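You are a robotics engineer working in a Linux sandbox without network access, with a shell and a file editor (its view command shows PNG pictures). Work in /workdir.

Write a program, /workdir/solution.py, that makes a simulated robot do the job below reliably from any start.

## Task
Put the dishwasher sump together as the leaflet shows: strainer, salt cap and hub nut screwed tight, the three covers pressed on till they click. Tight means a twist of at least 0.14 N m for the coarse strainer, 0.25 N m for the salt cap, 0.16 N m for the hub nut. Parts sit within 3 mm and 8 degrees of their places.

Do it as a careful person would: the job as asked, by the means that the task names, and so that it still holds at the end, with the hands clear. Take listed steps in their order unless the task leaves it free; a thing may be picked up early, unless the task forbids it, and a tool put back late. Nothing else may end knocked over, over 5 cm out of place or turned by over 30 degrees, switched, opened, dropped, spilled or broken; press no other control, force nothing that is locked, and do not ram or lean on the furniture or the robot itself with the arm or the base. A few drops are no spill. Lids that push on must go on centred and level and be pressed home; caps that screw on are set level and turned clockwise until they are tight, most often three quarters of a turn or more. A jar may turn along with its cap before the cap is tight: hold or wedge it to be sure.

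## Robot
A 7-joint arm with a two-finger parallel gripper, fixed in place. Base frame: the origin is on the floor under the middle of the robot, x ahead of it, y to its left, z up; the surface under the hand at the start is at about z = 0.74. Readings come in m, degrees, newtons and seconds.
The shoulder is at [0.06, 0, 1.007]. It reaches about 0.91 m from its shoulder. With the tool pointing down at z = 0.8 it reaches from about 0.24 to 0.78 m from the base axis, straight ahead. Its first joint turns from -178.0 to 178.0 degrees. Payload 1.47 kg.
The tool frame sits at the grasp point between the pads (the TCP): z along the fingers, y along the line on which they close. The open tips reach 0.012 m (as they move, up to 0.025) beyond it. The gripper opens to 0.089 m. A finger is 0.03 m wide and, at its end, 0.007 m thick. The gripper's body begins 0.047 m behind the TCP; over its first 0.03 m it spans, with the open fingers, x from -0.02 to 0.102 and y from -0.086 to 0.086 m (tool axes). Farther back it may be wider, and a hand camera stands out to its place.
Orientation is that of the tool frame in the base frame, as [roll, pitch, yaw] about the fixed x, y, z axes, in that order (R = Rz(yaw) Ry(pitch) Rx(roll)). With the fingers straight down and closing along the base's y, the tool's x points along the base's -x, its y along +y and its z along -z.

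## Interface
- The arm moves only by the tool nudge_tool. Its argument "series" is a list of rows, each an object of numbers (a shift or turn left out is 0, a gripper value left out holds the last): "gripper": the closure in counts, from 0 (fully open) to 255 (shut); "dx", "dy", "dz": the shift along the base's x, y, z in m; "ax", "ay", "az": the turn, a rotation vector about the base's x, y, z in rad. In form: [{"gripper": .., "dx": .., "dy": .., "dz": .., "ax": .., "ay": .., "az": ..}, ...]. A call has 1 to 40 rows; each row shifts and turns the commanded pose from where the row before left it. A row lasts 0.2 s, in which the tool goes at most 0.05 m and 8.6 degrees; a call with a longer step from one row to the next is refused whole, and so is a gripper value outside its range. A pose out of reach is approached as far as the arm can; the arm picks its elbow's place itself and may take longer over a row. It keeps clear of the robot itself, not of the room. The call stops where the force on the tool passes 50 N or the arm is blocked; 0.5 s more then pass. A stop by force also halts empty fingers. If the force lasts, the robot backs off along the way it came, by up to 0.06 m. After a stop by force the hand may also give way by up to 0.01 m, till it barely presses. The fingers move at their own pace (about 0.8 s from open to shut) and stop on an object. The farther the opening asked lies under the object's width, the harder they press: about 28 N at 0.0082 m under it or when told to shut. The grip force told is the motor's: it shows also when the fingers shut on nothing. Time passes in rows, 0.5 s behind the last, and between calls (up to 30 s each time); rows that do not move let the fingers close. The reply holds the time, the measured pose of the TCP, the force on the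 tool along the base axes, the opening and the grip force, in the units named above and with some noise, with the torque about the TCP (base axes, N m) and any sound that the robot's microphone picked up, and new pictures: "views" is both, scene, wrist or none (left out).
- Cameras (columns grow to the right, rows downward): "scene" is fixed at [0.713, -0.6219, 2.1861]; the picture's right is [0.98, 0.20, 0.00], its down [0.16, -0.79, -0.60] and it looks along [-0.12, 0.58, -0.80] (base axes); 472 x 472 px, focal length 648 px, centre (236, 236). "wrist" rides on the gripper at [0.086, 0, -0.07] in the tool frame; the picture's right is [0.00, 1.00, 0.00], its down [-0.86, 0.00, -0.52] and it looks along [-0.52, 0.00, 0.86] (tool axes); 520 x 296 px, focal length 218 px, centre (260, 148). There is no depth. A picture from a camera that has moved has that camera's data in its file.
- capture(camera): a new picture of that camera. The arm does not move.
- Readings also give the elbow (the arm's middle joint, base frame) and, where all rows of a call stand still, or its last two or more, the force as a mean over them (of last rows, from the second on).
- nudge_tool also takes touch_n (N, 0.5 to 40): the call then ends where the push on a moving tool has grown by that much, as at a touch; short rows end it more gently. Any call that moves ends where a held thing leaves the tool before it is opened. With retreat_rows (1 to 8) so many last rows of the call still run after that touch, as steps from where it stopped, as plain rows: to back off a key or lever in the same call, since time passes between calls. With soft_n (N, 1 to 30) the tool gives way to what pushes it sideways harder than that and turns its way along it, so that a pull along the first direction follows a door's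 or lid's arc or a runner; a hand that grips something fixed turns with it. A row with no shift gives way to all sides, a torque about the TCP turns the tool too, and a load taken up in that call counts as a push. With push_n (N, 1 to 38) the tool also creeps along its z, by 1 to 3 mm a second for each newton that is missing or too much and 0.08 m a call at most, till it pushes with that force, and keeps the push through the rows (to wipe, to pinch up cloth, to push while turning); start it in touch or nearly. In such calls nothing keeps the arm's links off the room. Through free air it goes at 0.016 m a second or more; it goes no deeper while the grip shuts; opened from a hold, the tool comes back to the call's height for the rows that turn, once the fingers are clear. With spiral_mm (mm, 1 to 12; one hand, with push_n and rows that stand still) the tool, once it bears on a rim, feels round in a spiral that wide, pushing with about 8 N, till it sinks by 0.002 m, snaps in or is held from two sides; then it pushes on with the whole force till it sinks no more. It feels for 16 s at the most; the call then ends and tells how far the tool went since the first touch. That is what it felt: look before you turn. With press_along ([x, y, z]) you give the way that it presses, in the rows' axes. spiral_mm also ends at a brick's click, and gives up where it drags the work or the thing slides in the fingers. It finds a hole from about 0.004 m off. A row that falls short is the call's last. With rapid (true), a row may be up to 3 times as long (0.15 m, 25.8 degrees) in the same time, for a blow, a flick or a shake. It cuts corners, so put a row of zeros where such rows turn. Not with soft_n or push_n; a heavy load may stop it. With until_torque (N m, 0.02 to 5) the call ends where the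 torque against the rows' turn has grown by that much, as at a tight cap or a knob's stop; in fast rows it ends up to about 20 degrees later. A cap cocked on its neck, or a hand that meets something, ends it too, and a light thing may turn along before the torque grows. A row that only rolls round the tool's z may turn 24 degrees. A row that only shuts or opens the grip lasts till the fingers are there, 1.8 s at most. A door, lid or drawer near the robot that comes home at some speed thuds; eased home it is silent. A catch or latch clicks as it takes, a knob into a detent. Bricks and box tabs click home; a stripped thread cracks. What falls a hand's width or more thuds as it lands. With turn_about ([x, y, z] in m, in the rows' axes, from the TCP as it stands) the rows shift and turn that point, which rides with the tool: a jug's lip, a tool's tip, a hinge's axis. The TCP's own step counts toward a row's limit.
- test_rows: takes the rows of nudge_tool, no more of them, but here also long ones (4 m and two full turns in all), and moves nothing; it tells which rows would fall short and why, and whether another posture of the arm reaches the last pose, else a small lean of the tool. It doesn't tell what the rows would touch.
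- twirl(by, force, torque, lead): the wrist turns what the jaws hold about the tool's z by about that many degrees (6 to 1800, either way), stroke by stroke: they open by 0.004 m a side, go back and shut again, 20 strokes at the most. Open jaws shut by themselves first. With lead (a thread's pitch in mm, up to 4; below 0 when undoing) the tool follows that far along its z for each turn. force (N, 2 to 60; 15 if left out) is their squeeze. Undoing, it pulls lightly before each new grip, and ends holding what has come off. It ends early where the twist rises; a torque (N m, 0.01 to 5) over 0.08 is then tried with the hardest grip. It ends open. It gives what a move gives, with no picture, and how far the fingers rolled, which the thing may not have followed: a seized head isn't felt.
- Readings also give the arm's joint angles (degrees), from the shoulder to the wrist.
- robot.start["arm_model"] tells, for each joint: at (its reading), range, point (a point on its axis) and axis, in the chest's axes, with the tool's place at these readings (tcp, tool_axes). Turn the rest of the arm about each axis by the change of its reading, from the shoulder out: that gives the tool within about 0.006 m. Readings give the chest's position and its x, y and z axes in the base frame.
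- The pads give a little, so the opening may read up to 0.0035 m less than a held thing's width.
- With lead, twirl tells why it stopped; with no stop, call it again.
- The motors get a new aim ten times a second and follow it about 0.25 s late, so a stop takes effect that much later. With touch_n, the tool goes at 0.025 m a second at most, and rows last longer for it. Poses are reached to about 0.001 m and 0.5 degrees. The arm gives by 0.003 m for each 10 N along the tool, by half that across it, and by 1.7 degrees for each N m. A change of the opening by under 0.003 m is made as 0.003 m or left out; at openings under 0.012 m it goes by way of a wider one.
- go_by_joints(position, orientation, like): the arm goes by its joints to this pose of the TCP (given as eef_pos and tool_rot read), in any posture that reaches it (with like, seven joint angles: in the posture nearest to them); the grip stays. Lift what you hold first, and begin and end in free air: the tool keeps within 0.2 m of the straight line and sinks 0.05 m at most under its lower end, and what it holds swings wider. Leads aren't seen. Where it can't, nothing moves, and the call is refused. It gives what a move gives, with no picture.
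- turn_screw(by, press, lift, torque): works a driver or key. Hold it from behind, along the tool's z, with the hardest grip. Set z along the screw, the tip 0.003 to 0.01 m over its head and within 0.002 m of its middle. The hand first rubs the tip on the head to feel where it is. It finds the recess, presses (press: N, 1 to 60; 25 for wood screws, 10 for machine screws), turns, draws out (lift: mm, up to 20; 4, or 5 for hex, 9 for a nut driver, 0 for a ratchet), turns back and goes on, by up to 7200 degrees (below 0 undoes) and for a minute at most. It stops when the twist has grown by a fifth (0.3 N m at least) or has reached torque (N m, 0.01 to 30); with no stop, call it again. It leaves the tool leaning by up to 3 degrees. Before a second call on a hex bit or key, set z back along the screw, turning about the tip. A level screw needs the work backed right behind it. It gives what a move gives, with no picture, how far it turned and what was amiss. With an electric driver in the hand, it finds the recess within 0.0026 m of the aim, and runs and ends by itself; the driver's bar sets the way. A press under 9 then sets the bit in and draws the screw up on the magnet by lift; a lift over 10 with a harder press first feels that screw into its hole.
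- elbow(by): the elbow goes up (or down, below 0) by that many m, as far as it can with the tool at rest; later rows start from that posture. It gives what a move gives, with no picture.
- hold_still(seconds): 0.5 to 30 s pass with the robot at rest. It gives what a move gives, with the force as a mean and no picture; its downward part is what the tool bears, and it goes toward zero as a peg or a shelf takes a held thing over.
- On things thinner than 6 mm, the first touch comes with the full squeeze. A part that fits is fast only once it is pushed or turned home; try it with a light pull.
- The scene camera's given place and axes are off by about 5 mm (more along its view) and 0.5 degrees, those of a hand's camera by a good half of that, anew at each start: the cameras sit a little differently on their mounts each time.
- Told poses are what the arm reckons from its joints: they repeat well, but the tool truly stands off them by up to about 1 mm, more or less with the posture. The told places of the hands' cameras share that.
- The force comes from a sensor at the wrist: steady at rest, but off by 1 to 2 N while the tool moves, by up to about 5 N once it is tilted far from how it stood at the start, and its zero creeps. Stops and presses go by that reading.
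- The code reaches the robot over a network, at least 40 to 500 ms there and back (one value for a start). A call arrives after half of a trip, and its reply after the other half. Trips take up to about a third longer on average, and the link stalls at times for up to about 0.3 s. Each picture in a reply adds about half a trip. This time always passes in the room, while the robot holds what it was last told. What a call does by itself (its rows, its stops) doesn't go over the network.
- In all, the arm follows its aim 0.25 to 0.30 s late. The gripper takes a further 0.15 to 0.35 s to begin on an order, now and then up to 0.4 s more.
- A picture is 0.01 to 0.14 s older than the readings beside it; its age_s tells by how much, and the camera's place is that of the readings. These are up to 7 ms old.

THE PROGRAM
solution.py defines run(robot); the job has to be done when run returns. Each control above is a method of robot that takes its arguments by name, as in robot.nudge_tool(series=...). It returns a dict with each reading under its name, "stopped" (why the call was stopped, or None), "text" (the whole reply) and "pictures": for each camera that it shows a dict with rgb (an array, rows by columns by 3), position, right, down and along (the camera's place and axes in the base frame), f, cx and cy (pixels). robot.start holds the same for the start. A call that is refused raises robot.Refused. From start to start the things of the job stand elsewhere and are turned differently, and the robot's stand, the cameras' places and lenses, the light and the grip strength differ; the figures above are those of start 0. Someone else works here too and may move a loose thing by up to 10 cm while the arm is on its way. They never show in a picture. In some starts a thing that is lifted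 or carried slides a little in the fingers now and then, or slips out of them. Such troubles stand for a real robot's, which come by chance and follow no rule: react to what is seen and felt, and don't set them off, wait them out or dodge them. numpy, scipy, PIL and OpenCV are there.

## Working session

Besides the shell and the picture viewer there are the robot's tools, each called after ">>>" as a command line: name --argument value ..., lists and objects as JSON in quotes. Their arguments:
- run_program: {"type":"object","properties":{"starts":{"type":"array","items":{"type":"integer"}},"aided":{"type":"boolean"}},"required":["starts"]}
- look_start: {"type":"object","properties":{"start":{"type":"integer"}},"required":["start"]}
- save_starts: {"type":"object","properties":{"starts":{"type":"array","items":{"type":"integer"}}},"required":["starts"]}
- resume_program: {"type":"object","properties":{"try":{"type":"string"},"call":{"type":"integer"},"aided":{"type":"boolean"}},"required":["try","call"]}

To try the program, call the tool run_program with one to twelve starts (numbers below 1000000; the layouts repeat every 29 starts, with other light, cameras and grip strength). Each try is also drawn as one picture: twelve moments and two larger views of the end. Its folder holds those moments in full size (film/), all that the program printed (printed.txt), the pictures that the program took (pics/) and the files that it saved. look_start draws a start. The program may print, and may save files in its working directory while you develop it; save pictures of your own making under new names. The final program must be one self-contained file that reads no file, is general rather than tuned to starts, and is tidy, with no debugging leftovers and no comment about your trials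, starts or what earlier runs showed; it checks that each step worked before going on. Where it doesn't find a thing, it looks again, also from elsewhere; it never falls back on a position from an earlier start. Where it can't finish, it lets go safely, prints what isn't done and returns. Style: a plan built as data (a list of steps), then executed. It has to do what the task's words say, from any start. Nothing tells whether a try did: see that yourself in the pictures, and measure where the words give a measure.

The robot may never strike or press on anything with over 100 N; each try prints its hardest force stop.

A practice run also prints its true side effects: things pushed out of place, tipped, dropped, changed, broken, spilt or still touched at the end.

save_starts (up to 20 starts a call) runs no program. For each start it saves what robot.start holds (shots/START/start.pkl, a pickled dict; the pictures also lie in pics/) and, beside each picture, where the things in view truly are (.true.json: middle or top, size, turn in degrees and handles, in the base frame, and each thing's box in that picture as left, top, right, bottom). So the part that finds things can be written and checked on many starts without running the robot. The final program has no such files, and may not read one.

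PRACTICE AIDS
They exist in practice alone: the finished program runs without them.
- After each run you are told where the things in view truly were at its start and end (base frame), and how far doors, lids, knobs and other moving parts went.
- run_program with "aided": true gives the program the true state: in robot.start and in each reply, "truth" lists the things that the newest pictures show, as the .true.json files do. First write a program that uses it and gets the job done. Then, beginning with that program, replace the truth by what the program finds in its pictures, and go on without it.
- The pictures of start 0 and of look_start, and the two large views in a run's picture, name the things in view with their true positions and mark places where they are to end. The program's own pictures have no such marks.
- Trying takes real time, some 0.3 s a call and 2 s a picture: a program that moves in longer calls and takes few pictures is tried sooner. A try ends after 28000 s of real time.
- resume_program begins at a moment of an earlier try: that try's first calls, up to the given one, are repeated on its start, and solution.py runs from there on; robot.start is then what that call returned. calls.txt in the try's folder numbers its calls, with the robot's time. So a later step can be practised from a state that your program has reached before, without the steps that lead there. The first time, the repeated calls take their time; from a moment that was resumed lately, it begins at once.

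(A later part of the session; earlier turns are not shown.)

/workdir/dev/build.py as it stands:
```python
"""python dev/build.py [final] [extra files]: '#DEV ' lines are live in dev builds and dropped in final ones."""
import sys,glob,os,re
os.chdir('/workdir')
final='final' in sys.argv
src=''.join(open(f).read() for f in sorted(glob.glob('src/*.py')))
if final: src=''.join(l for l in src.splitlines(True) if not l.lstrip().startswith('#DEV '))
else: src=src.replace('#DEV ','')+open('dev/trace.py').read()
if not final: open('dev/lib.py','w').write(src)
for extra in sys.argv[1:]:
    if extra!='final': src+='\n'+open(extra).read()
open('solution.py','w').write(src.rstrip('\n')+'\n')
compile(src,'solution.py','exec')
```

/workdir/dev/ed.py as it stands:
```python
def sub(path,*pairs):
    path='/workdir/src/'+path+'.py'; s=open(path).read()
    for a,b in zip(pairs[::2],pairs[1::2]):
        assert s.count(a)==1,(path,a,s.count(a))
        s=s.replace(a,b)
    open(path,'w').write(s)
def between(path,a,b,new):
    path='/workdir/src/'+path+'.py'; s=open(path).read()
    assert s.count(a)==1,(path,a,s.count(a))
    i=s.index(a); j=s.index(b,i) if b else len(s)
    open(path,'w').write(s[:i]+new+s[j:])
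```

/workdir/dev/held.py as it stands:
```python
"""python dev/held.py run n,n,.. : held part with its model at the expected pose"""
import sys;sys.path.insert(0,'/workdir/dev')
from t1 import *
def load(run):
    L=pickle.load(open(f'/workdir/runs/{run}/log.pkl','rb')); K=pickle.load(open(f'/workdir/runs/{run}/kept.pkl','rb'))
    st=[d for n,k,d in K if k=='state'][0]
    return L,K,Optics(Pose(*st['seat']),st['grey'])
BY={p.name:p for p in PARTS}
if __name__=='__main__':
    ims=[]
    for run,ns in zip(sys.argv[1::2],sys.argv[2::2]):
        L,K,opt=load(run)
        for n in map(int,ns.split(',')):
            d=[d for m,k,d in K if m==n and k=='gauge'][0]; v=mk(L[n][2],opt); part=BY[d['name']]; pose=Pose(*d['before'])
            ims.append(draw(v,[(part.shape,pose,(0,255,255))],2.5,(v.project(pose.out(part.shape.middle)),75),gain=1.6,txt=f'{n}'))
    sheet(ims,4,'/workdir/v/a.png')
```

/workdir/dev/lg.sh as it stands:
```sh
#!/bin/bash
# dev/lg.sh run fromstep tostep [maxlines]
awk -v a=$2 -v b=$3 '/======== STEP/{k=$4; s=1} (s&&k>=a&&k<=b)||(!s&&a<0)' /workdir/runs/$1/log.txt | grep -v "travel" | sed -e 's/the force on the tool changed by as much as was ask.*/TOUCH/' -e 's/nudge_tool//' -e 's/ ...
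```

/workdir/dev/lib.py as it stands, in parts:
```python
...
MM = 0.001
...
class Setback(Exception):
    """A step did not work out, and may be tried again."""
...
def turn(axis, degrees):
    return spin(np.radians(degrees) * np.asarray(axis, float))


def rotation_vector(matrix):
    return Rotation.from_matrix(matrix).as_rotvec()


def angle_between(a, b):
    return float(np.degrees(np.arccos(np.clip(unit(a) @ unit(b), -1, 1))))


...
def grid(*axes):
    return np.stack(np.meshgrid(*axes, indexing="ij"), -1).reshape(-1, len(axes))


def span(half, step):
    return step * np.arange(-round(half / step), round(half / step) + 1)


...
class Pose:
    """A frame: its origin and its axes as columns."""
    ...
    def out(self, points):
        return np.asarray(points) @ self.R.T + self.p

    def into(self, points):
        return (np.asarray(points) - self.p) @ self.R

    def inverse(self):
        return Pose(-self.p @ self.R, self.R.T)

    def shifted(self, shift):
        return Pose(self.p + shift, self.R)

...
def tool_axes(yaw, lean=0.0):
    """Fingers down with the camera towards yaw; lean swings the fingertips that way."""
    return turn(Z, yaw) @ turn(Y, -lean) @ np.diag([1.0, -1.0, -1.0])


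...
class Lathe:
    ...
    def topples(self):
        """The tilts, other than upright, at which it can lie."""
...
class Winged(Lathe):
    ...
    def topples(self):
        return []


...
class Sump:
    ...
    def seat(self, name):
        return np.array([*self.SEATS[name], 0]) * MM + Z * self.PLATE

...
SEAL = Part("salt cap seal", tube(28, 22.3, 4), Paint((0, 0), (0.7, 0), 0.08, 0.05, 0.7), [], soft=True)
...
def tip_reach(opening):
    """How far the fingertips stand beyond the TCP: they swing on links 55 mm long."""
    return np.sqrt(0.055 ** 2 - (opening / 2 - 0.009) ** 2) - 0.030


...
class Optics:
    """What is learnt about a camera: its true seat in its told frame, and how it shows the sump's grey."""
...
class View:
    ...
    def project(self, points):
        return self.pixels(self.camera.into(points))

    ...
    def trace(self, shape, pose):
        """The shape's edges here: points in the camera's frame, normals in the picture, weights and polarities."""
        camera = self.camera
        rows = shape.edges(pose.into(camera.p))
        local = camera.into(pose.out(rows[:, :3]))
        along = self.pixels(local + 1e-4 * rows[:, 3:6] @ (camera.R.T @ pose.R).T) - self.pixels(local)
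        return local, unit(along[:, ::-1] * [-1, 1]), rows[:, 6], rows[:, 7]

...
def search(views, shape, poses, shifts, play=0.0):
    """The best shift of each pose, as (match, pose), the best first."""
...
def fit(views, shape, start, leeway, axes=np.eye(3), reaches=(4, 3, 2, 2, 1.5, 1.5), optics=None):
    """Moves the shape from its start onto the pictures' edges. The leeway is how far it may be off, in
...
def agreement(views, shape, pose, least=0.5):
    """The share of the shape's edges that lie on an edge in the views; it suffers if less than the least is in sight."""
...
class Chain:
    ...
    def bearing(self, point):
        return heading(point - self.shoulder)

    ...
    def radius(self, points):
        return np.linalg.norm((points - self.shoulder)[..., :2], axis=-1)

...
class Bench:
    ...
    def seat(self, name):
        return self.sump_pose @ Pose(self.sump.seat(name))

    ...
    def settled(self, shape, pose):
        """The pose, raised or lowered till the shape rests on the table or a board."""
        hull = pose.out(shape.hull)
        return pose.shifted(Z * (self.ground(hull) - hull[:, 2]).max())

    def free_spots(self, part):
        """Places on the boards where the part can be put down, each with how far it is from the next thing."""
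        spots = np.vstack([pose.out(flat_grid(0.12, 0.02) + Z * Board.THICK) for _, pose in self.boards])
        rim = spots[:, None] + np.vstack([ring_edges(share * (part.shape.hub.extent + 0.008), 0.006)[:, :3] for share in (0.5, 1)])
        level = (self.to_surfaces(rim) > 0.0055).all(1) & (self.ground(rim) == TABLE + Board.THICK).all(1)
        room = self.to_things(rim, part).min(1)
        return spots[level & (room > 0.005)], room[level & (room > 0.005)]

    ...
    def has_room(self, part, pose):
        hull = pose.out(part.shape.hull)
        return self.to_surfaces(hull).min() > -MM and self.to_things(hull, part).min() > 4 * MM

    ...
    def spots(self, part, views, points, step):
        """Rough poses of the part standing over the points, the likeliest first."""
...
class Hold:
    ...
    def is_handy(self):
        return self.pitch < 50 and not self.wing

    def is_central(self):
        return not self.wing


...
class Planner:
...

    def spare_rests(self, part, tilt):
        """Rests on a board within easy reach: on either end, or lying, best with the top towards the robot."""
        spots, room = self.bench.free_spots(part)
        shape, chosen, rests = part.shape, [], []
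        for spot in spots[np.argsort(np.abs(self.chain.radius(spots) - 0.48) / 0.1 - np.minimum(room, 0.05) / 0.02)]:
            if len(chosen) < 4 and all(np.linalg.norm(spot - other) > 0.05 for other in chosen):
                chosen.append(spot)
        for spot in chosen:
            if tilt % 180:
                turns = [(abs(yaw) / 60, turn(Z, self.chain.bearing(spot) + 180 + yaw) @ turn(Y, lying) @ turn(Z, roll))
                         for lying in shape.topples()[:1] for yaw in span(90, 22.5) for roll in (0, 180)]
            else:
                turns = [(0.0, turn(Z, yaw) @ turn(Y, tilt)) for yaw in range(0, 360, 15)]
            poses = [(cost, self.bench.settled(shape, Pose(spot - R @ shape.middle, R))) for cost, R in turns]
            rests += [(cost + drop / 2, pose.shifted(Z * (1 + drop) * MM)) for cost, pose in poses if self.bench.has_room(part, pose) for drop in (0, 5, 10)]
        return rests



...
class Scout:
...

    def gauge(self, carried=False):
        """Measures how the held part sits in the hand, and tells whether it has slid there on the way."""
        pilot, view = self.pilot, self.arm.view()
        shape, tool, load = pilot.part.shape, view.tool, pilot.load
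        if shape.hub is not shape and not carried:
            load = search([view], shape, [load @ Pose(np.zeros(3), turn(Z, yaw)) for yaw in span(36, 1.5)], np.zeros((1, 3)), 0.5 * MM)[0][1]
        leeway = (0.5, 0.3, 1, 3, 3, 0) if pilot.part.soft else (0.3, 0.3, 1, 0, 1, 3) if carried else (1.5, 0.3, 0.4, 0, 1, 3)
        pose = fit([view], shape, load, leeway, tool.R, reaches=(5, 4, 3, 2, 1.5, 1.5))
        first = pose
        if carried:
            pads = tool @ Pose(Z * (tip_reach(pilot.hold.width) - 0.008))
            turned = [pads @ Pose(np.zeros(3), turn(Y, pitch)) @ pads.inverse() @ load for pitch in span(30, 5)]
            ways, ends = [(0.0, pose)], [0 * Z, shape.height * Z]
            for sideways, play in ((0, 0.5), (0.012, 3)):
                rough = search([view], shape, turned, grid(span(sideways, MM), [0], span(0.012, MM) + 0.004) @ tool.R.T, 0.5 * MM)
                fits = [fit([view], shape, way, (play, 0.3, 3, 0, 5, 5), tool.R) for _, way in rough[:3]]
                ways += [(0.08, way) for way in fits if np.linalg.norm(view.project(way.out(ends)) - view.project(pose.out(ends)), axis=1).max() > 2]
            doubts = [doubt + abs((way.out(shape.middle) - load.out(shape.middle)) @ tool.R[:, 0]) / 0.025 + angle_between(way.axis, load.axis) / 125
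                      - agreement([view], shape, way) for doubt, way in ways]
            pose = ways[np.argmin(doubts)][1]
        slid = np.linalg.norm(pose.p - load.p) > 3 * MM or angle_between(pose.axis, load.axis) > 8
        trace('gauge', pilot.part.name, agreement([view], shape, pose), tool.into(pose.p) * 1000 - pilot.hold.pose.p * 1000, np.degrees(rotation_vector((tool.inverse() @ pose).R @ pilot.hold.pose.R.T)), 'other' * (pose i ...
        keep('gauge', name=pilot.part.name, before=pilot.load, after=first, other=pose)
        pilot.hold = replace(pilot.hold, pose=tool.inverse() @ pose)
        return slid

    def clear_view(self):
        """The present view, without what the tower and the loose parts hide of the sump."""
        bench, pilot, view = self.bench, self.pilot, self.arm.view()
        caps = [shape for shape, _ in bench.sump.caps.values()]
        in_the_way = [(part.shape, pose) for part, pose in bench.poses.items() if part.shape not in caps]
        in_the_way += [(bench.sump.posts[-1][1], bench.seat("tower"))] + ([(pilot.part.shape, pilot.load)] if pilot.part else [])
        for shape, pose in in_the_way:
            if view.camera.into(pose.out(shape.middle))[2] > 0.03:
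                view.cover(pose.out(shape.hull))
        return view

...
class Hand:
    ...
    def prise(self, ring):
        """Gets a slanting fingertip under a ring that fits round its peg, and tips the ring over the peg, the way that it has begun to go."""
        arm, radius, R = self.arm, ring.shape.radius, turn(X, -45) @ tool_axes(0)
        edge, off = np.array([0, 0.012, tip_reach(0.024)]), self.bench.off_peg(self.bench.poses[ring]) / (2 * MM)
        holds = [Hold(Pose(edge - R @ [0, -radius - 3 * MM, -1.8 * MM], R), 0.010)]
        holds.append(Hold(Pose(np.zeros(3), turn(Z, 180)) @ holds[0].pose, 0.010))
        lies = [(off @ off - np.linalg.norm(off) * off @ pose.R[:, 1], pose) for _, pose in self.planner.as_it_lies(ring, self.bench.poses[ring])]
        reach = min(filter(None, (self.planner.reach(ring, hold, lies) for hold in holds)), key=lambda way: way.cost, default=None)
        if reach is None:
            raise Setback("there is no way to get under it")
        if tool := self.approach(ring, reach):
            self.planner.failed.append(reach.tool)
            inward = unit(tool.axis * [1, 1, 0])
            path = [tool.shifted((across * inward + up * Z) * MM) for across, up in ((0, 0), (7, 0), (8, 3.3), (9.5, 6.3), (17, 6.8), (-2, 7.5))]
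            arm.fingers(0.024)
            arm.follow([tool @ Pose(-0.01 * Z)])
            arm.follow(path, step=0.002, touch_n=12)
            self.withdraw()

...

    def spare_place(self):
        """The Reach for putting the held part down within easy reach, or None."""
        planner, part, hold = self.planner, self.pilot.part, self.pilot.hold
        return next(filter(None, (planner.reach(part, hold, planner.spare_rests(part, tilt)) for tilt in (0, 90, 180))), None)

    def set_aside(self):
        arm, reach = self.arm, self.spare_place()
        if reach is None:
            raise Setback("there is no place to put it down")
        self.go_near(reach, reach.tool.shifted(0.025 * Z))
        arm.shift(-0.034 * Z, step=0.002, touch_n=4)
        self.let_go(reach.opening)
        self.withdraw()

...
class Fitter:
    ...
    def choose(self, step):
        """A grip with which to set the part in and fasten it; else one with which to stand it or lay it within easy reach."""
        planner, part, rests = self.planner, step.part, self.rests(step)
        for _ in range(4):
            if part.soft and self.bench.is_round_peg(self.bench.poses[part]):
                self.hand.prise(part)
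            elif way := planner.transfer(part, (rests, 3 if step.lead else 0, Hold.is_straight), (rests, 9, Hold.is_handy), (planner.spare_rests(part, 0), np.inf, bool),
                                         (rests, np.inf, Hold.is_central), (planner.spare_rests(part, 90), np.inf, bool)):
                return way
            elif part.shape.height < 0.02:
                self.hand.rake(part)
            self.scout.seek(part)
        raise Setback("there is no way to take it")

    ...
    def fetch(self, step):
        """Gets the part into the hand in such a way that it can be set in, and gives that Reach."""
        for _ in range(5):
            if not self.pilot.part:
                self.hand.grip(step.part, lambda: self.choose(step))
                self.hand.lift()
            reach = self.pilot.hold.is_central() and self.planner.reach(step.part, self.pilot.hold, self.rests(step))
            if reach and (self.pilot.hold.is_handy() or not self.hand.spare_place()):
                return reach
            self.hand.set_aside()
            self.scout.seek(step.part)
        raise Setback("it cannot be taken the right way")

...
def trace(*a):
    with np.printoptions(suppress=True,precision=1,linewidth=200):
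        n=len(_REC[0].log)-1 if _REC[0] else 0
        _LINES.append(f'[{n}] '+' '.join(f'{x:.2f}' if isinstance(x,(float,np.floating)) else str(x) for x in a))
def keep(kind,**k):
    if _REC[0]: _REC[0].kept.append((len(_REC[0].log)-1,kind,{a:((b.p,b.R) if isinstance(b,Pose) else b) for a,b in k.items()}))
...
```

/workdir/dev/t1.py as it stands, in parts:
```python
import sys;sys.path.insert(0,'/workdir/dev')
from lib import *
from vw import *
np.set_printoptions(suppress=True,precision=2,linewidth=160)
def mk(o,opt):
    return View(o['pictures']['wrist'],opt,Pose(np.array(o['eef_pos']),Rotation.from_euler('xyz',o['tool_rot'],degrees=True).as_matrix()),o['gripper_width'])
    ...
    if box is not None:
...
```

```bash
cd /workdir && cat > dev/sealg.py <<'E'
"""collects seal gauge pictures with truth -> /tmp/sealg.pkl"""
import sys;sys.path.insert(0,'/workdir/dev')
from held import *
import glob,os
D=[]
for run in sorted(os.path.basename(r) for r in glob.glob('/workdir/runs/03[79]_*')+glob.glob('/workdir/runs/04[29]_*')+glob.glob('/workdir/runs/05*')):
    try: L,K,opt=load(run)
    except Exception: continue
    for n,k,d in K:
        if k=='gauge' and d['name']==SEAL.name:
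            o=L[n][2]; t=[t for t in o.get('truth',[]) if t['name']==SEAL.name]
            if t:
                o2={a:o[a] for a in('eef_pos','tool_rot','gripper_width')}; o2['pictures']={'wrist':o['pictures']['wrist']}
                D.append((run,n,d,t[0],o2,(opt.seat.p,opt.seat.R,opt.grey)))
pickle.dump(D,open('/tmp/sealg.pkl','wb')); print(len(D))
E
python dev/sealg.py; cat > /tmp/s.py <<'E'
import sys;sys.path.insert(0,'/workdir/dev')
from held import *
D=pickle.load(open('/tmp/sealg.pkl','rb')); sh=SEAL.shape
for run,n,d,t,o,(sp,sR,g) in D:
    v=mk(o,Optics(Pose(sp,sR),g)); tool=v.tool; est=Pose(*d['other']); c=tool.into(np.array(t['centre']))*1000
    print(run[-11:],n,'w %.1f lean %.0f'%(o['gripper_width']*1000,180-tool.tilt),'true c',c.round(1),'T',t['tilt'],'| est err',(tool.into(est.out(sh.middle))*1000-c).round(1),'T %.0f'%est.tilt,t.get('size'))
E
python /tmp/s.py | cut -c1-150 | awk 'NR%2==0 || NR>50'
```

```text
74
037_start59 159 w 9.9 lean 13 true c [ -0.1 -22.5  25.7] T 2 | est err [ 0.3 -0.3  1.2] T 1 [0.056, 0.056, 0.004]
037_start61 172 w 9.6 lean 14 true c [-0.  22.9 24.4] T 13 | est err [0.6 0.4 2.8] T 5 [0.056, 0.056, 0.004]
037_start63 170 w 9.6 lean 20 true c [ 0.2 22.  27. ] T 4 | est err [-0.9  0.3  0.5] T 2 [0.056, 0.056, 0.004]
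037_start64 161 w 9.9 lean 19 true c [ 0.4 22.4 26. ] T 5 | est err [-1.2 -0.4  0.8] T 6 [0.056, 0.056, 0.004]
037_start65 173 w 9.5 lean 14 true c [ 0.2 23.1 25.2] T 6 | est err [-0.7 -0.3  1.7] T 3 [0.056, 0.056, 0.004]
037_start66 200 w 10.0 lean 16 true c [ -0.1 -21.9  26.6] T 9 | est err [-0.4 -0.6  2.8] T 4 [0.056, 0.056, 0.004]
037_start67 189 w 9.6 lean 12 true c [ -0.  -21.4  24.8] T 3 | est err [-0.  -1.4  2.3] T 1 [0.056, 0.056, 0.004]
037_start70 166 w 10.1 lean 13 true c [ -0.4 -21.9  26.1] T 1 | est err [ 1.  -1.5  1. ] T 2 [0.056, 0.056, 0.004]
037_start76 155 w 10.1 lean 11 true c [  0.5 -23.   24.8] T 2 | est err [ 0.6 -0.3  2.2] T 2 [0.056, 0.056, 0.004]
037_start82 178 w 9.9 lean 13 true c [-0.5 22.8 25.4] T 5 | est err [0.2 0.2 1.1] T 2 [0.056, 0.056, 0.004]
39_start100 156 w 9.9 lean 14 true c [ 0.4 21.3 24. ] T 4 | est err [-0.4  1.6  0.7] T 6 [0.056, 0.056, 0.004]
39_start101 153 w 10.0 lean 20 true c [ -0.4 -22.7  24. ] T 14 | est err [0.1 0.1 3.9] T 4 [0.056, 0.056, 0.004]
39_start103 178 w 10.0 lean 13 true c [ -0.3 -23.1  25.6] T 2 | est err [0.6 0.3 2.3] T 2 [0.056, 0.056, 0.004]
39_start104 171 w 10.1 lean 19 true c [ 0.1 21.7 24.7] T 13 | est err [-0.6  0.6  2.7] T 4 [0.056, 0.056, 0.004]
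39_start105 198 w 9.5 lean 17 true c [ -0.3 -23.1  26.7] T 9 | est err [-0.4  0.5  1.8] T 2 [0.056, 0.056, 0.004]
039_start87 155 w 10.0 lean 19 true c [ -0.4 -21.6  25.4] T 2 | est err [ 1.  -1.5  1.7] T 1 [0.056, 0.056, 0.004]
039_start93 175 w 9.6 lean 2 true c [ -0.6 -22.3  19.1] T 3 | est err [-0.4 -0.3  2.3] T 3 [0.056, 0.056, 0.004]
039_start97 156 w 9.6 lean 14 true c [ -0.1 -21.7  24.7] T 2 | est err [ 1.1 -2.   1.3] T 1 [0.056, 0.056, 0.004]
42_start107 171 w 9.6 lean 18 true c [ -0.6 -21.6  23.3] T 14 | est err [ 0.3 -1.   4.3] T 1 [0.056, 0.056, 0.004]
42_start108 157 w 9.7 lean 19 true c [ 0.1 20.8 25.1] T 6 | est err [-0.3  1.8  1.1] T 2 [0.056, 0.056, 0.004]
42_start109 164 w 10.1 lean 18 true c [  0.1 -22.9  25.5] T 2 | est err [-0.3  0.5  1.4] T 2 [0.056, 0.056, 0.004]
42_start114 160 w 9.5 lean 19 true c [ -0.1 -22.8  25.2] T 9 | est err [ 0.4 -0.   3.6] T 2 [0.056, 0.056, 0.004]
42_start115 168 w 9.9 lean 18 true c [  0.2 -21.9  28.3] T 2 | est err [ 0.4 -1.5 -0. ] T 1 [0.056, 0.056, 0.004]
42_start117 167 w 9.6 lean 13 true c [ 0.3 21.9 24.1] T 7 | est err [-0.9  1.   1.1] T 4 [0.056, 0.056, 0.004]
42_start120 169 w 10.1 lean 18 true c [  0.3 -22.2  28.2] T 1 | est err [ 0.4 -1.   0.6] T 1 [0.056, 0.056, 0.004]
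42_start127 172 w 9.6 lean 2 true c [  0.2 -22.4  24. ] T 1 | est err [-0.5 -0.3  3.6] T 10 [0.056, 0.056, 0.004]
42_start127 176 w 9.6 lean 11 true c [  0.2 -22.4  23.4] T 11 | est err [-0.7 -0.2  4.1] T 2 [0.056, 0.056, 0.004]
42_start131 149 w 10.1 lean 1 true c [ 0.1 22.8 23.6] T 3 | est err [-0.4  0.1  3.2] T 16 [0.056, 0.056, 0.004]
42_start131 153 w 10.1 lean 16 true c [-0.1 23.1 23.8] T 13 | est err [ 0.1 -0.2  3.5] T 4 [0.056, 0.056, 0.004]
49_start147 191 w 9.9 lean 0 true c [ -0.1 -22.6  24.1] T 6 | est err [ 0.2 -0.3  3.2] T 17 [0.056, 0.056, 0.004]
49_start147 195 w 9.9 lean 17 true c [  0.1 -22.9  25. ] T 11 | est err [-0.7  0.4  1.8] T 3 [0.056, 0.056, 0.004]
49_start152 182 w 10.0 lean 0 true c [  0.9 -23.   23.2] T 1 | est err [-1.4  0.2  3.2] T 14 [0.056, 0.056, 0.004]
49_start152 186 w 10.0 lean 13 true c [  0.6 -22.5  23.2] T 14 | est err [-1.4 -0.2 -3.1] T 0 [0.056, 0.056, 0.004]
49_start153 225 w 10.0 lean 1 true c [ 0.7 22.8 25.9] T 8 | est err [-0.8 -0.1  1.6] T 16 [0.056, 0.056, 0.004]
49_start153 229 w 10.0 lean 16 true c [ 0.1 23.2 25.4] T 8 | est err [-0.3 -0.5  2.3] T 1 [0.056, 0.056, 0.004]
49_start157 182 w 10.1 lean 1 true c [  1.  -21.9  26.4] T 14 | est err [-1.3 -1.1 -0.1] T 16 [0.056, 0.056, 0.004]
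49_start157 186 w 10.1 lean 16 true c [  0.6 -21.3  26. ] T 2 | est err [-0.2 -1.5  1.9] T 4 [0.056, 0.056, 0.004]
49_start162 152 w 9.9 lean 1 true c [  0.3 -22.5  26.4] T 18 | est err [-0.8 -0.3 -0.8] T 19 [0.056, 0.056, 0.004]
49_start162 156 w 9.9 lean 18 true c [  0.7 -22.8  26. ] T 2 | est err [-0.9 -0.1  0.6] T 1 [0.056, 0.056, 0.004]
49_start163 180 w 10.0 lean 1 true c [ -0.9 -23.1  26.5] T 10 | est err [1.4 0.1 2.6] T 17 [0.056, 0.056, 0.004]
49_start163 184 w 10.0 lean 17 true c [ -0.8 -22.   26.2] T 8 | est err [ 1.2 -1.   3. ] T 1 [0.056, 0.056, 0.004]
49_start164 159 w 10.0 lean 8 true c [ -0.  -22.5  26.2] T 5 | est err [-0.9  0.   1.4] T 8 [0.056, 0.056, 0.004]
49_start164 163 w 10.0 lean 16 true c [ -0.2 -21.9  26.2] T 3 | est err [-1.1 -0.1  1.8] T 3 [0.056, 0.056, 0.004]
49_start168 175 w 10.5 lean 2 true c [  0.  -22.4  27. ] T 13 | est err [-0.7 -0.6 -0.5] T 16 [0.056, 0.056, 0.004]
49_start168 179 w 10.5 lean 16 true c [  0.1 -21.9  26.7] T 3 | est err [-0.4 -1.2  0.7] T 4 [0.056, 0.056, 0.004]
49_start169 150 w 10.1 lean 0 true c [ 0.2 22.8 25.4] T 11 | est err [-0.7 -0.1  0.6] T 14 [0.056, 0.056, 0.004]
49_start169 154 w 10.1 lean 14 true c [-0.3 22.7 25.5] T 4 | est err [-0.6 -0.2  0.3] T 2 [0.056, 0.056, 0.004]
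49_start171 179 w 10.1 lean 0 true c [ -0.7 -23.6  24.6] T 7 | est err [0.1 1.  2.2] T 16 [0.056, 0.056, 0.004]
49_start171 183 w 10.1 lean 16 true c [ -1.  -23.5  25.1] T 9 | est err [0.9 0.7 1.8] T 2 [0.056, 0.056, 0.004]
```

```bash
cd /workdir && cat > /tmp/s.py <<'E'
import sys;sys.path.insert(0,'/workdir/dev')
from held import *
D=pickle.load(open('/tmp/sealg.pkl','rb')); sh=SEAL.shape
def new(v,load,mode):
    tool=v.tool; pads=tool@Pose(Z*(tip_reach(.0095)-.002)); side=np.sign(tool.into(load.p)[1])
    slant0=np.degrees(np.arcsin(tool.R[:,1]@load.axis))
    ways=[pads@Pose(np.zeros(3),turn(X,s))@pads.inverse()@load for s in span(20,2)]
    rough=search([v],sh,ways,grid([0],[0],span(.002,.001))@tool.R.T,.5*MM)
    fits=[fit([v],sh,w,(0.5,0.3,1,3,3,0),tool.R,reaches=(3,2,1.5,1.5)) for _,w in rough[:mode]]
    return max(fits,key=lambda p:agreement([v],sh,p))
E=[]
for run,n,d,t,o,(sp,sR,g) in D:
    v=mk(o,Optics(Pose(sp,sR),g)); tool=v.tool; c=tool.into(np.array(t['centre']))*1000; row=[]
    for est in (Pose(*d['other']),new(v,Pose(*d['before']),1),new(v,Pose(*d['before']),4)):
        e=tool.into(est.out(sh.middle))*1000-c; row+=[e[2],est.tilt-t['tilt'],agreement([v],sh,est)]
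    E.append(row)
    if abs(row[7])>5: print(run,n,t['tilt'],np.round(row,1))
E=np.array(E); print(E.mean(0),np.sqrt((E**2).mean(0)),sep='\n')
E
python /tmp/s.py
```

```text
037_start64 157 14 [-0.   4.5  0.5 -0.3 10.4  0.4 -0.7  5.7  0.5]
037_start65 169 8 [ 0.8  6.7  0.5 -0.5 10.2  0.5 -0.   7.8  0.5]
039_start104 167 5 [ 2.  13.4  0.4 -0.  10.2  0.4  0.   5.2  0.5]
042_start107 171 14 [  4.3 -13.    0.4   1.3  -7.9   0.4   1.9  -8.3   0.4]
042_start108 153 13 [ 0.3  6.5  0.5 -1.1  8.3  0.5 -1.1  8.3  0.5]
049_start152 186 14 [ -3.1 -13.6   0.4  -0.5  -9.6   0.4  -0.5  -9.6   0.4]
[1.56 0.93 0.53 0.8  0.83 0.56 0.74 0.46 0.57]
[2.07 6.43 0.53 1.37 3.6  0.56 1.2  2.99 0.58]
```

```bash
cd /workdir && cat > /tmp/e5.py <<'E'
import sys; sys.path.insert(0,'/workdir/dev')
from ed import *
between('h_grips','    def spare_rests(self, part, tilt):',None,'''    def spare_spots(self, part):
        """A few free places on the boards within easy reach."""
        (spots, room), chosen = self.bench.free_spots(part), []
        for spot in spots[np.argsort(np.abs(self.chain.radius(spots) - 0.48) / 0.1 - np.minimum(room, 0.05) / 0.02)]:
            if len(chosen) < 4 and all(np.linalg.norm(spot - other) > 0.05 for other in chosen):
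                chosen.append(spot)
        return chosen

    def spare_rests(self, part, upright):
        """Rests at the spare spots: standing, or lying, best with the top towards the robot."""
        shape, rests = part.shape, []
        for spot in self.spare_spots(part):
            if upright:
                turns = [(0.0, turn(Z, yaw)) for yaw in range(0, 360, 15)]
            else:
                turns = [(abs(yaw) / 60, turn(Z, self.chain.bearing(spot) + 180 + yaw) @ turn(Y, tilt) @ turn(Z, roll))
                         for tilt in shape.topples()[:1] for yaw in span(90, 22.5) for roll in (0, 180)]
            poses = [(cost, self.bench.settled(shape, Pose(spot - R @ shape.middle, R))) for cost, R in turns]
            rests += [(cost + drop / 2, pose.shifted(Z * (1 + drop) * MM)) for cost, pose in poses if self.bench.has_room(part, pose) for drop in (0, 5, 10)]
        return rests

    def spare_place(self, part, hold):
        """The Reach for standing or laying the held part at a spare spot, or None."""
        return self.reach(part, hold, self.spare_rests(part, True)) or self.reach(part, hold, self.spare_rests(part, False))

    def any_place(self, part, hold):
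        """The Reach for putting the part down at a spare spot with the fingers straight down, however it hangs in them; or None."""
        hull = hold.pose.out(part.shape.hull)
        lowest = Pose(-np.array([*hull.mean(0)[:2], max(tip_reach(hold.width), hull[:, 2].max()) + 2 * MM]))
        return self.reach(part, hold, [(0.0, Pose(spot, tool_axes(yaw)) @ lowest @ hold.pose) for spot in self.spare_spots(part) for yaw in range(0, 360, 15)])

''')
between('k_job','    def spare_place(self):','        if reach is None:\n            raise Setback("there is no place','''    def set_aside(self):
        arm, part, hold = self.arm, self.pilot.part, self.pilot.hold
        reach = self.planner.spare_place(part, hold) or self.planner.any_place(part, hold)
''')
sub('k_job','planner.spare_rests(part, 0)','planner.spare_rests(part, True)','planner.spare_rests(part, 90)','planner.spare_rests(part, False)',
'''            reach = self.pilot.hold.is_central() and self.planner.reach(step.part, self.pilot.hold, self.rests(step))
            if reach and (self.pilot.hold.is_handy() or not self.hand.spare_place()):''',
'''            hold = self.pilot.hold
            reach = hold.is_central() and self.planner.reach(step.part, hold, self.rests(step))
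            if reach and (hold.is_handy() or not self.planner.spare_place(step.part, hold)):''')
between('j_scout','    def gauge(self, carried=False):','    def clear_view(','''    def swivelled(self, axis, angles, depth):
        """The held part's pose, turned about an axis of the tool that runs this far behind the fingertips."""
        pads = self.arm.pose @ Pose(Z * (tip_reach(self.pilot.hold.width) - depth))
        return [pads @ Pose(np.zeros(3), turn(axis, angle)) @ pads.inverse() @ self.pilot.load for angle in angles]

    def as_pinched(self, view, shape):
        """The pose of a soft ring that is held by its wall, at whatever slant."""
        rough = search([view], shape, self.swivelled(X, span(20, 2), 2 * MM), span(2 * MM, MM)[:, None] * view.tool.axis, 0.5 * MM)
        fits = [fit([view], shape, pose, (0.5, 0.3, 1, 3, 3, 0), view.tool.R, reaches=(3, 2, 1.5, 1.5)) for _, pose in rough[:4]]
        return max(fits, key=lambda pose: agreement([view], shape, pose))

    def as_gripped(self, view, shape):
        """The pose of a part that the fingers have just closed on; they may have turned its wings."""
        load = self.pilot.load
        if shape.hub is not shape:
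            load = search([view], shape, [load @ Pose(np.zeros(3), turn(Z, yaw)) for yaw in span(36, 1.5)], np.zeros((1, 3)), 0.5 * MM)[0][1]
        return fit([view], shape, load, (1.5, 0.3, 0.4, 0, 1, 3), view.tool.R, reaches=(5, 4, 3, 2, 1.5, 1.5))

    def as_carried(self, view, shape):
        """The pose of a part that has been carried: as before, unless the view shows clearly that it has slid or swivelled."""
        tool, load, ends = view.tool, self.pilot.load, [0 * Z, shape.height * Z]
        steady = fit([view], shape, load, (0.3, 0.3, 1, 0, 1, 3), tool.R, reaches=(5, 4, 3, 2, 1.5, 1.5))
        ways = [(0.0, steady)]
        for sideways, play in ((0, 0.5), (0.012, 3)):
            rough = search([view], shape, self.swivelled(Y, span(30, 5), 8 * MM), grid(span(sideways, MM), [0], span(0.012, MM) + 0.004) @ tool.R.T, 0.5 * MM)
            fits = [fit([view], shape, way, (play, 0.3, 3, 0, 5, 5), tool.R) for _, way in rough[:3]]
            ways += [(0.08, way) for way in fits if np.linalg.norm(view.project(way.out(ends)) - view.project(steady.out(ends)), axis=1).max() > 2]
        doubts = [doubt + abs((way.out(shape.middle) - load.out(shape.middle)) @ tool.R[:, 0]) / 0.025 + angle_between(way.axis, load.axis) / 125
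                  - agreement([view], shape, way) for doubt, way in ways]
        return ways[np.argmin(doubts)][1]

    def gauge(self, carried=False):
        """Measures how the held part sits in the hand, and tells whether it has slid there."""
        pilot, view = self.pilot, self.arm.view()
        pose = (self.as_pinched if pilot.part.soft else self.as_carried if carried else self.as_gripped)(view, pilot.part.shape)
        slid = np.linalg.norm(pose.p - pilot.load.p) > 3 * MM or angle_between(pose.axis, pilot.load.axis) > 8
        #DEV trace('gauge', pilot.part.name, agreement([view], pilot.part.shape, pose), view.tool.into(pose.p) * 1000 - pilot.hold.pose.p * 1000, np.degrees(rotation_vector((view.tool.inverse() @ pose).R @ pilot.hold.pose.R.T)), 'SLID' * bool(slid and carried))
        #DEV keep('gauge', name=pilot.part.name, before=pilot.load, after=pose, other=pose)
        pilot.hold = replace(pilot.hold, pose=view.tool.inverse() @ pose)
        return slid

''')
E
python /tmp/e5.py; python dev/build.py dev/rec.py; dev/lg.sh 049_start147 6 6 60 | grep -v "board\|push" | cut -c1-150; dev/lg.sh 049_start168 6 6 70 | grep -v "board" | cut -c1-150
```

```text
[133] ======== STEP 6 salt cap seal clock 296.30
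[133] plan salt cap seal lean 45.00 [0. -11.2 45.6] 0.47 24.00
[136] close look salt cap seal 0.70 [-0.1 0.6 0.1] 0.00 0.00
[146] seen salt cap seal 0.65 [599.6 -26.9 761.] 11.57
[146] plan salt cap seal lean 33.43 [-0. -11.2 45.6] 1.21 24.00
[149] close look salt cap seal 0.42 [-0.1 0.2 0.] 0.00 11.57
[154] seen salt cap seal 0.66 [599.7 -27.1 760.7] 18.00
[158] seen salt cap seal 0.71 [600. -28. 760.6] 18.00
[158] plan salt cap seal lean 0.98 [-0. -22.3 29.1] 1.96 23.50
[161] close look salt cap seal 0.47 [-0.6 -0.6 0.] 18.00 18.00
[163] {'touch_n': 4} -> [596.7 -57.6 783.9] F [-0.2, 0.7, 0.3] Tz 0.02 w 23.20 0.60 [] row 11: TOUCH
[163] SETBACK salt cap seal the fingers met something
[171] seen salt cap seal 0.75 [599.5 -27.1 761.] 9.61
[171] plan salt cap seal lean 35.78 [0. -11.2 45.6] 2.38 24.00
[174] close look salt cap seal 0.54 [0.1 0.9 -0.] 0.00 9.61
[184] seen salt cap seal 0.66 [607. -21. 760.6] 18.00
[184] plan salt cap seal lean 0.84 [-0. -22.3 29.1] 1.57 23.50
[187] close look salt cap seal 0.72 [-0.4 -0.7 0.3] 11.42 18.00
[189] {'touch_n': 4} -> [593.4 -39.1 789.2] F [-1.69, 1.27, 4.12] Tz 0.02 w 22.90 0.00 [] row 11: TOUCH
[191] gripped [-0.2 0.2 -0.5] 9.90 9.50 26.90 [0.2 0.6 -0.3]
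[191] gauge salt cap seal 0.41 [0.2 0. 0.8] [1.3 3.3 -0.] 
[192] lifted True [0.1 -0.1 -0.]
[195] gauge salt cap seal 0.36 [-0.6 0.3 -0.5] [2.6 1.2 -0.] 
[195] sump now 0.53 [0.4 0.9 -0.] -0.06
[197] slipped on 15.39 [0.7 1.9 -0.5] 9.90
[203] {'touch_n': 4} -> [546. 108.2 822.] F [-0.3, 0.6, 0.2] Tz 0.02 w 36.00 0.00 [] row 16: TOUCH
[203] on the rim 19.44 [-0.3 0.6 0.2]
[205] {'touch_n': 4} -> [545.4 108.2 805.5] F [-0.4, 0.5, 0.2] Tz 0.02 w 45.90 0.10 [] row 11: TOUCH
[206] smoothed 0.01 True
[208] sump now 0.76 [-0.1 0.4 0.] 0.08
[208] ON SEAT salt cap seal 0.63 0.63 [0.7 0.3 -0.] 1.56
[130] ======== STEP 6 salt cap seal clock 299.80
[130] plan salt cap seal lean 45.00 [0. -11.2 45.6] 0.51 24.00
[133] close look salt cap seal 0.63 [0.2 0.8 0.2] 0.00 0.00
[143] seen salt cap seal 0.64 [572.9 29.1 761.2] 11.57
[143] plan salt cap seal lean 33.45 [0. -11.2 45.6] 0.86 24.00
[146] close look salt cap seal 0.41 [-0.1 -0.1 -0.2] 0.00 11.57
[151] seen salt cap seal 0.68 [572.9 29. 760.8] 11.28
[155] seen salt cap seal 0.70 [573.2 29.6 761.] 0.00
[155] plan salt cap seal lean 45.00 [0. -11.2 45.6] 10.21 24.00
[158] close look salt cap seal 0.44 [-3.6 0.9 0.] 0.00 0.00
[168] seen salt cap seal 0.71 [573. 47. 760.7] 18.00
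[168] plan salt cap seal lean 0.17 [-0. -22.3 29.1] 1.38 23.50
[171] close look salt cap seal 0.68 [-0.1 -0.6 -0.] 18.00 18.00
[173] {'touch_n': 4} -> [566. 25.8 789.8] F [-0.7, -0.1, 0.9] Tz 0.00 w 23.40 0.10 [] row 10: TOUCH
[175] gripped [-0.9 0.7 0.3] 10.50 9.50 28.30 [-0.4 0.1 0.5]
[175] gauge salt cap seal 0.62 [-0.7 -0.1 -1.] [2.2 0.4 -0.] 
[176] lifted True [-0.2 0.1 -0.3]
[179] gauge salt cap seal 0.58 [0.5 -0.2 0.9] [1.2 4.6 -0.] 
[179] sump now 0.63 [-0.3 1.5 -0.] 0.32
[181] slipped on 13.78 [0.9 3.1 -1.9] 10.10
[187] on the rim 16.05 [-1.7 -0.2 2.8]
[189] {'touch_n': 4} -> [530.2 155.8 817.5] F [-0.6, -0.1, 0.1] Tz -0.01 w 45.80 0.00 [] row 3: TOUCH
[190] push -0.20 [-1.4 -0.2 3.3] []
[191] push -0.90 [-2.5 -2. 7.7] []
[192] push -1.70 [-3.9 -4.2 11.] []
[193] push -2.30 [-3.3 -4.9 13.6] []
[194] push -2.60 [-3.6 -4.2 16.4] []
[195] {} -> [530.8 152.9 816.] F [-2.02, -0.25, 3.62] Tz 0.00 w 44.80 0.10 [] row 3: the held thing left the tool; the commanded pose is 
[195] smoothed 10.42 False
[197] sump now 0.79 [0.4 -0.8 -0.] -0.21
[197] ON SEAT salt cap seal 0.59 0.54 [1.9 0.4 0.] 21.29
[201] ON SEAT salt cap seal 0.53 0.53 [2.2 -0.8 -0.1] 20.06
[201] SETBACK salt cap seal it is not home
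[204] sump now 0.80 [1.4 -0.4 -0.] -0.12
[204] ON SEAT salt cap seal 0.60 0.60 [0.6 -0.7 -0.1] 21.54
[208] ON SEAT salt cap seal 0.55 0.55 [1.4 0. -0.2] 20.37
[213] {'touch_n': 4} -> [531.3 154.3 818.6] F [-0.7, -0.3, 0.4] Tz 0.00 w 36.00 0.10 [] row 17: TOUCH
[213] on the rim 15.95 [-0.7 -0.3 0.4]
[215] {'touch_n': 4} -> [531.1 154.1 814.4] F [-0.9, -0.1, -0.1] Tz -0.01 w 45.80 0.30 [] row 4: TOUCH
[216] push -2.00 [-0.8 -0.1 -0.1] []
[217] push -5.20 [-0.7 -0.1 0.] []
[218] push -7.10 [-0.7 -0.1 0.1] []
[219] push -9.00 [-1.3 -0.2 1.7] []
[220] smoothed -0.08 True
[222] sump now 0.76 [-1.2 0.6 0.] -0.01
[222] ON SEAT salt cap seal 0.62 0.62 [0.6 -1.1 -0.1] 0.69
```

```bash
cd /workdir && cat > dev/prises.py <<'E'
import sys,glob,os,pickle,re,numpy as np
np.set_printoptions(suppress=True,precision=1,linewidth=200)
for b in sys.argv[1:]:
  for d in sorted(glob.glob(f'/workdir/runs/{b}_*')):
    try: L=pickle.load(open(d+'/log.pkl','rb'))
    except Exception: continue
    def T(name,n,step):
        while 0<=n<len(L):
            t=[t for t in L[n][2].get('truth',[]) if t['name']==name]
            if t: return t[0]
            n+=step
    out=[]
    for n,(nm,k,o) in enumerate(L):
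        if k.get('touch_n')==12:
            r0,r1=T('salt cap seal',n-1,-1),T('salt cap seal',n+2,1); b0,b1=T('bearing ring',n-1,-1),T('bearing ring',n+5,1)
            bm=(np.array(b1['centre'])-b0['centre'])[:2]*1000; rm=(np.array(r1['centre'])-r0['centre'])[:2]*1000
            from scipy.spatial.transform import Rotation as Ro
            z=Ro.from_euler('xyz',o['tool_rot'],degrees=True).as_matrix()[:,2]; u=z[:2]/np.linalg.norm(z[:2]); rad=np.array(o['eef_pos'][:2])-[.06,0]; 
            out.append(f"[{n}] dir{np.degrees(np.arctan2(rad[0]*u[1]-rad[1]*u[0],rad@u)):.0f} T{r0['tilt']}->{r1['tilt']} ring {rm@u:.0f} bearing {bm@u:.0f}{' STOP' if o['stopped'] else ''}")
    print(d[-9:],' | '.join(out))
E
python dev/prises.py 037 039 042 049
```

```text
7_start59 [142] dir70 T0->18 ring 11 bearing 2
7_start61 [143] dir-51 T0->12 ring 13 bearing 4 | [155] dir-50 T12->17 ring 12 bearing 2
7_start63 [141] dir-101 T0->12 ring 12 bearing 2 | [153] dir-108 T12->17 ring 8 bearing 0
7_start64 [144] dir-50 T0->19 ring 13 bearing 4
7_start65 [144] dir-34 T0->12 ring 12 bearing 3 | [156] dir-52 T12->17 ring 9 bearing 0
7_start66 [159] dir71 T0->10 ring 13 bearing 4 | [171] dir23 T10->12 ring 11 bearing 7 | [183] dir60 T12->17 ring 12 bearing 2
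7_start67 [148] dir62 T0->11 ring 12 bearing 2 | [160] dir54 T11->14 ring 12 bearing 9 | [172] dir77 T14->17 ring 4 bearing 0
7_start70 [137] dir73 T0->10 ring 13 bearing 4 | [149] dir56 T10->19 ring 14 bearing 10
7_start76 [138] dir77 T0->16 ring 11 bearing 2
7_start82 [137] dir-107 T0->11 ring 11 bearing 2 | [149] dir-46 T11->11 ring 0 bearing 0 STOP | [161] dir-96 T11->17 ring 10 bearing 7
_start100 [140] dir-65 T0->18 ring 14 bearing 1
_start101 [136] dir65 T0->13 ring 14 bearing 4
_start103 [142] dir62 T0->10 ring 9 bearing 2 | [161] dir5 T10->18 ring 13 bearing 9
_start104 [142] dir-103 T0->13 ring 15 bearing 4 | [154] dir-72 T13->17 ring 9 bearing 1
_start105 [181] dir85 T0->11 ring 12 bearing 3
9_start87 [138] dir67 T0->19 ring 14 bearing 4
9_start88 
9_start93 [147] dir-125 T0->13 ring 15 bearing 4 | [159] dir-102 T13->18 ring 10 bearing 3
9_start97 [139] dir68 T0->18 ring 15 bearing 4
_start107 [142] dir67 T0->12 ring 11 bearing 3 | [154] dir43 T12->17 ring 11 bearing 1
_start108 [140] dir-113 T0->18 ring 12 bearing 0
_start109 [148] dir51 T0->14 ring 13 bearing 2
_start112 
_start114 [136] dir74 T0->12 ring 13 bearing 4
_start115 [139] dir64 T0->12 ring 13 bearing 5 | [151] dir65 T12->17 ring 12 bearing 2
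_start117 [138] dir-95 T0->11 ring 12 bearing 4 | [150] dir-82 T11->18 ring 6 bearing 0
_start120 [133] dir69 T0->10 ring 12 bearing 4 | [152] dir49 T10->17 ring 11 bearing 4
_start127 [140] dir64 T0->11 ring 11 bearing 1 | [159] dir86 T11->17 ring 11 bearing 1
_start131 [136] dir-103 T0->18 ring 13 bearing 2
_start147 [139] dir68 T0->10 ring 10 bearing 1 | [177] dir43 T10->12 ring 9 bearing 6
_start152 [143] dir63 T0->10 ring 9 bearing 2 | [168] dir82 T10->17 ring 8 bearing 0
_start153 [186] dir-48 T0->10 ring 12 bearing 4 | [211] dir-7 T10->18 ring 12 bearing 10
_start157 [143] dir65 T0->10 ring 13 bearing 4 | [168] dir9 T10->18 ring 11 bearing 8
_start162 [138] dir93 T0->18 ring 12 bearing 3
_start163 [141] dir85 T0->9 ring 15 bearing 6 | [166] dir29 T9->18 ring 11 bearing 6
_start164 [145] dir72 T0->11 ring 11 bearing 3
_start168 [136] dir70 T0->10 ring 12 bearing 4 | [161] dir128 T10->17 ring 15 bearing 9
_start169 [136] dir-107 T0->13 ring 13 bearing 3
_start171 [139] dir72 T0->10 ring 12 bearing 4 | [152] dir83 T10->12 ring 11 bearing 8 | [165] dir57 T12->17 ring 12 bearing 2
```

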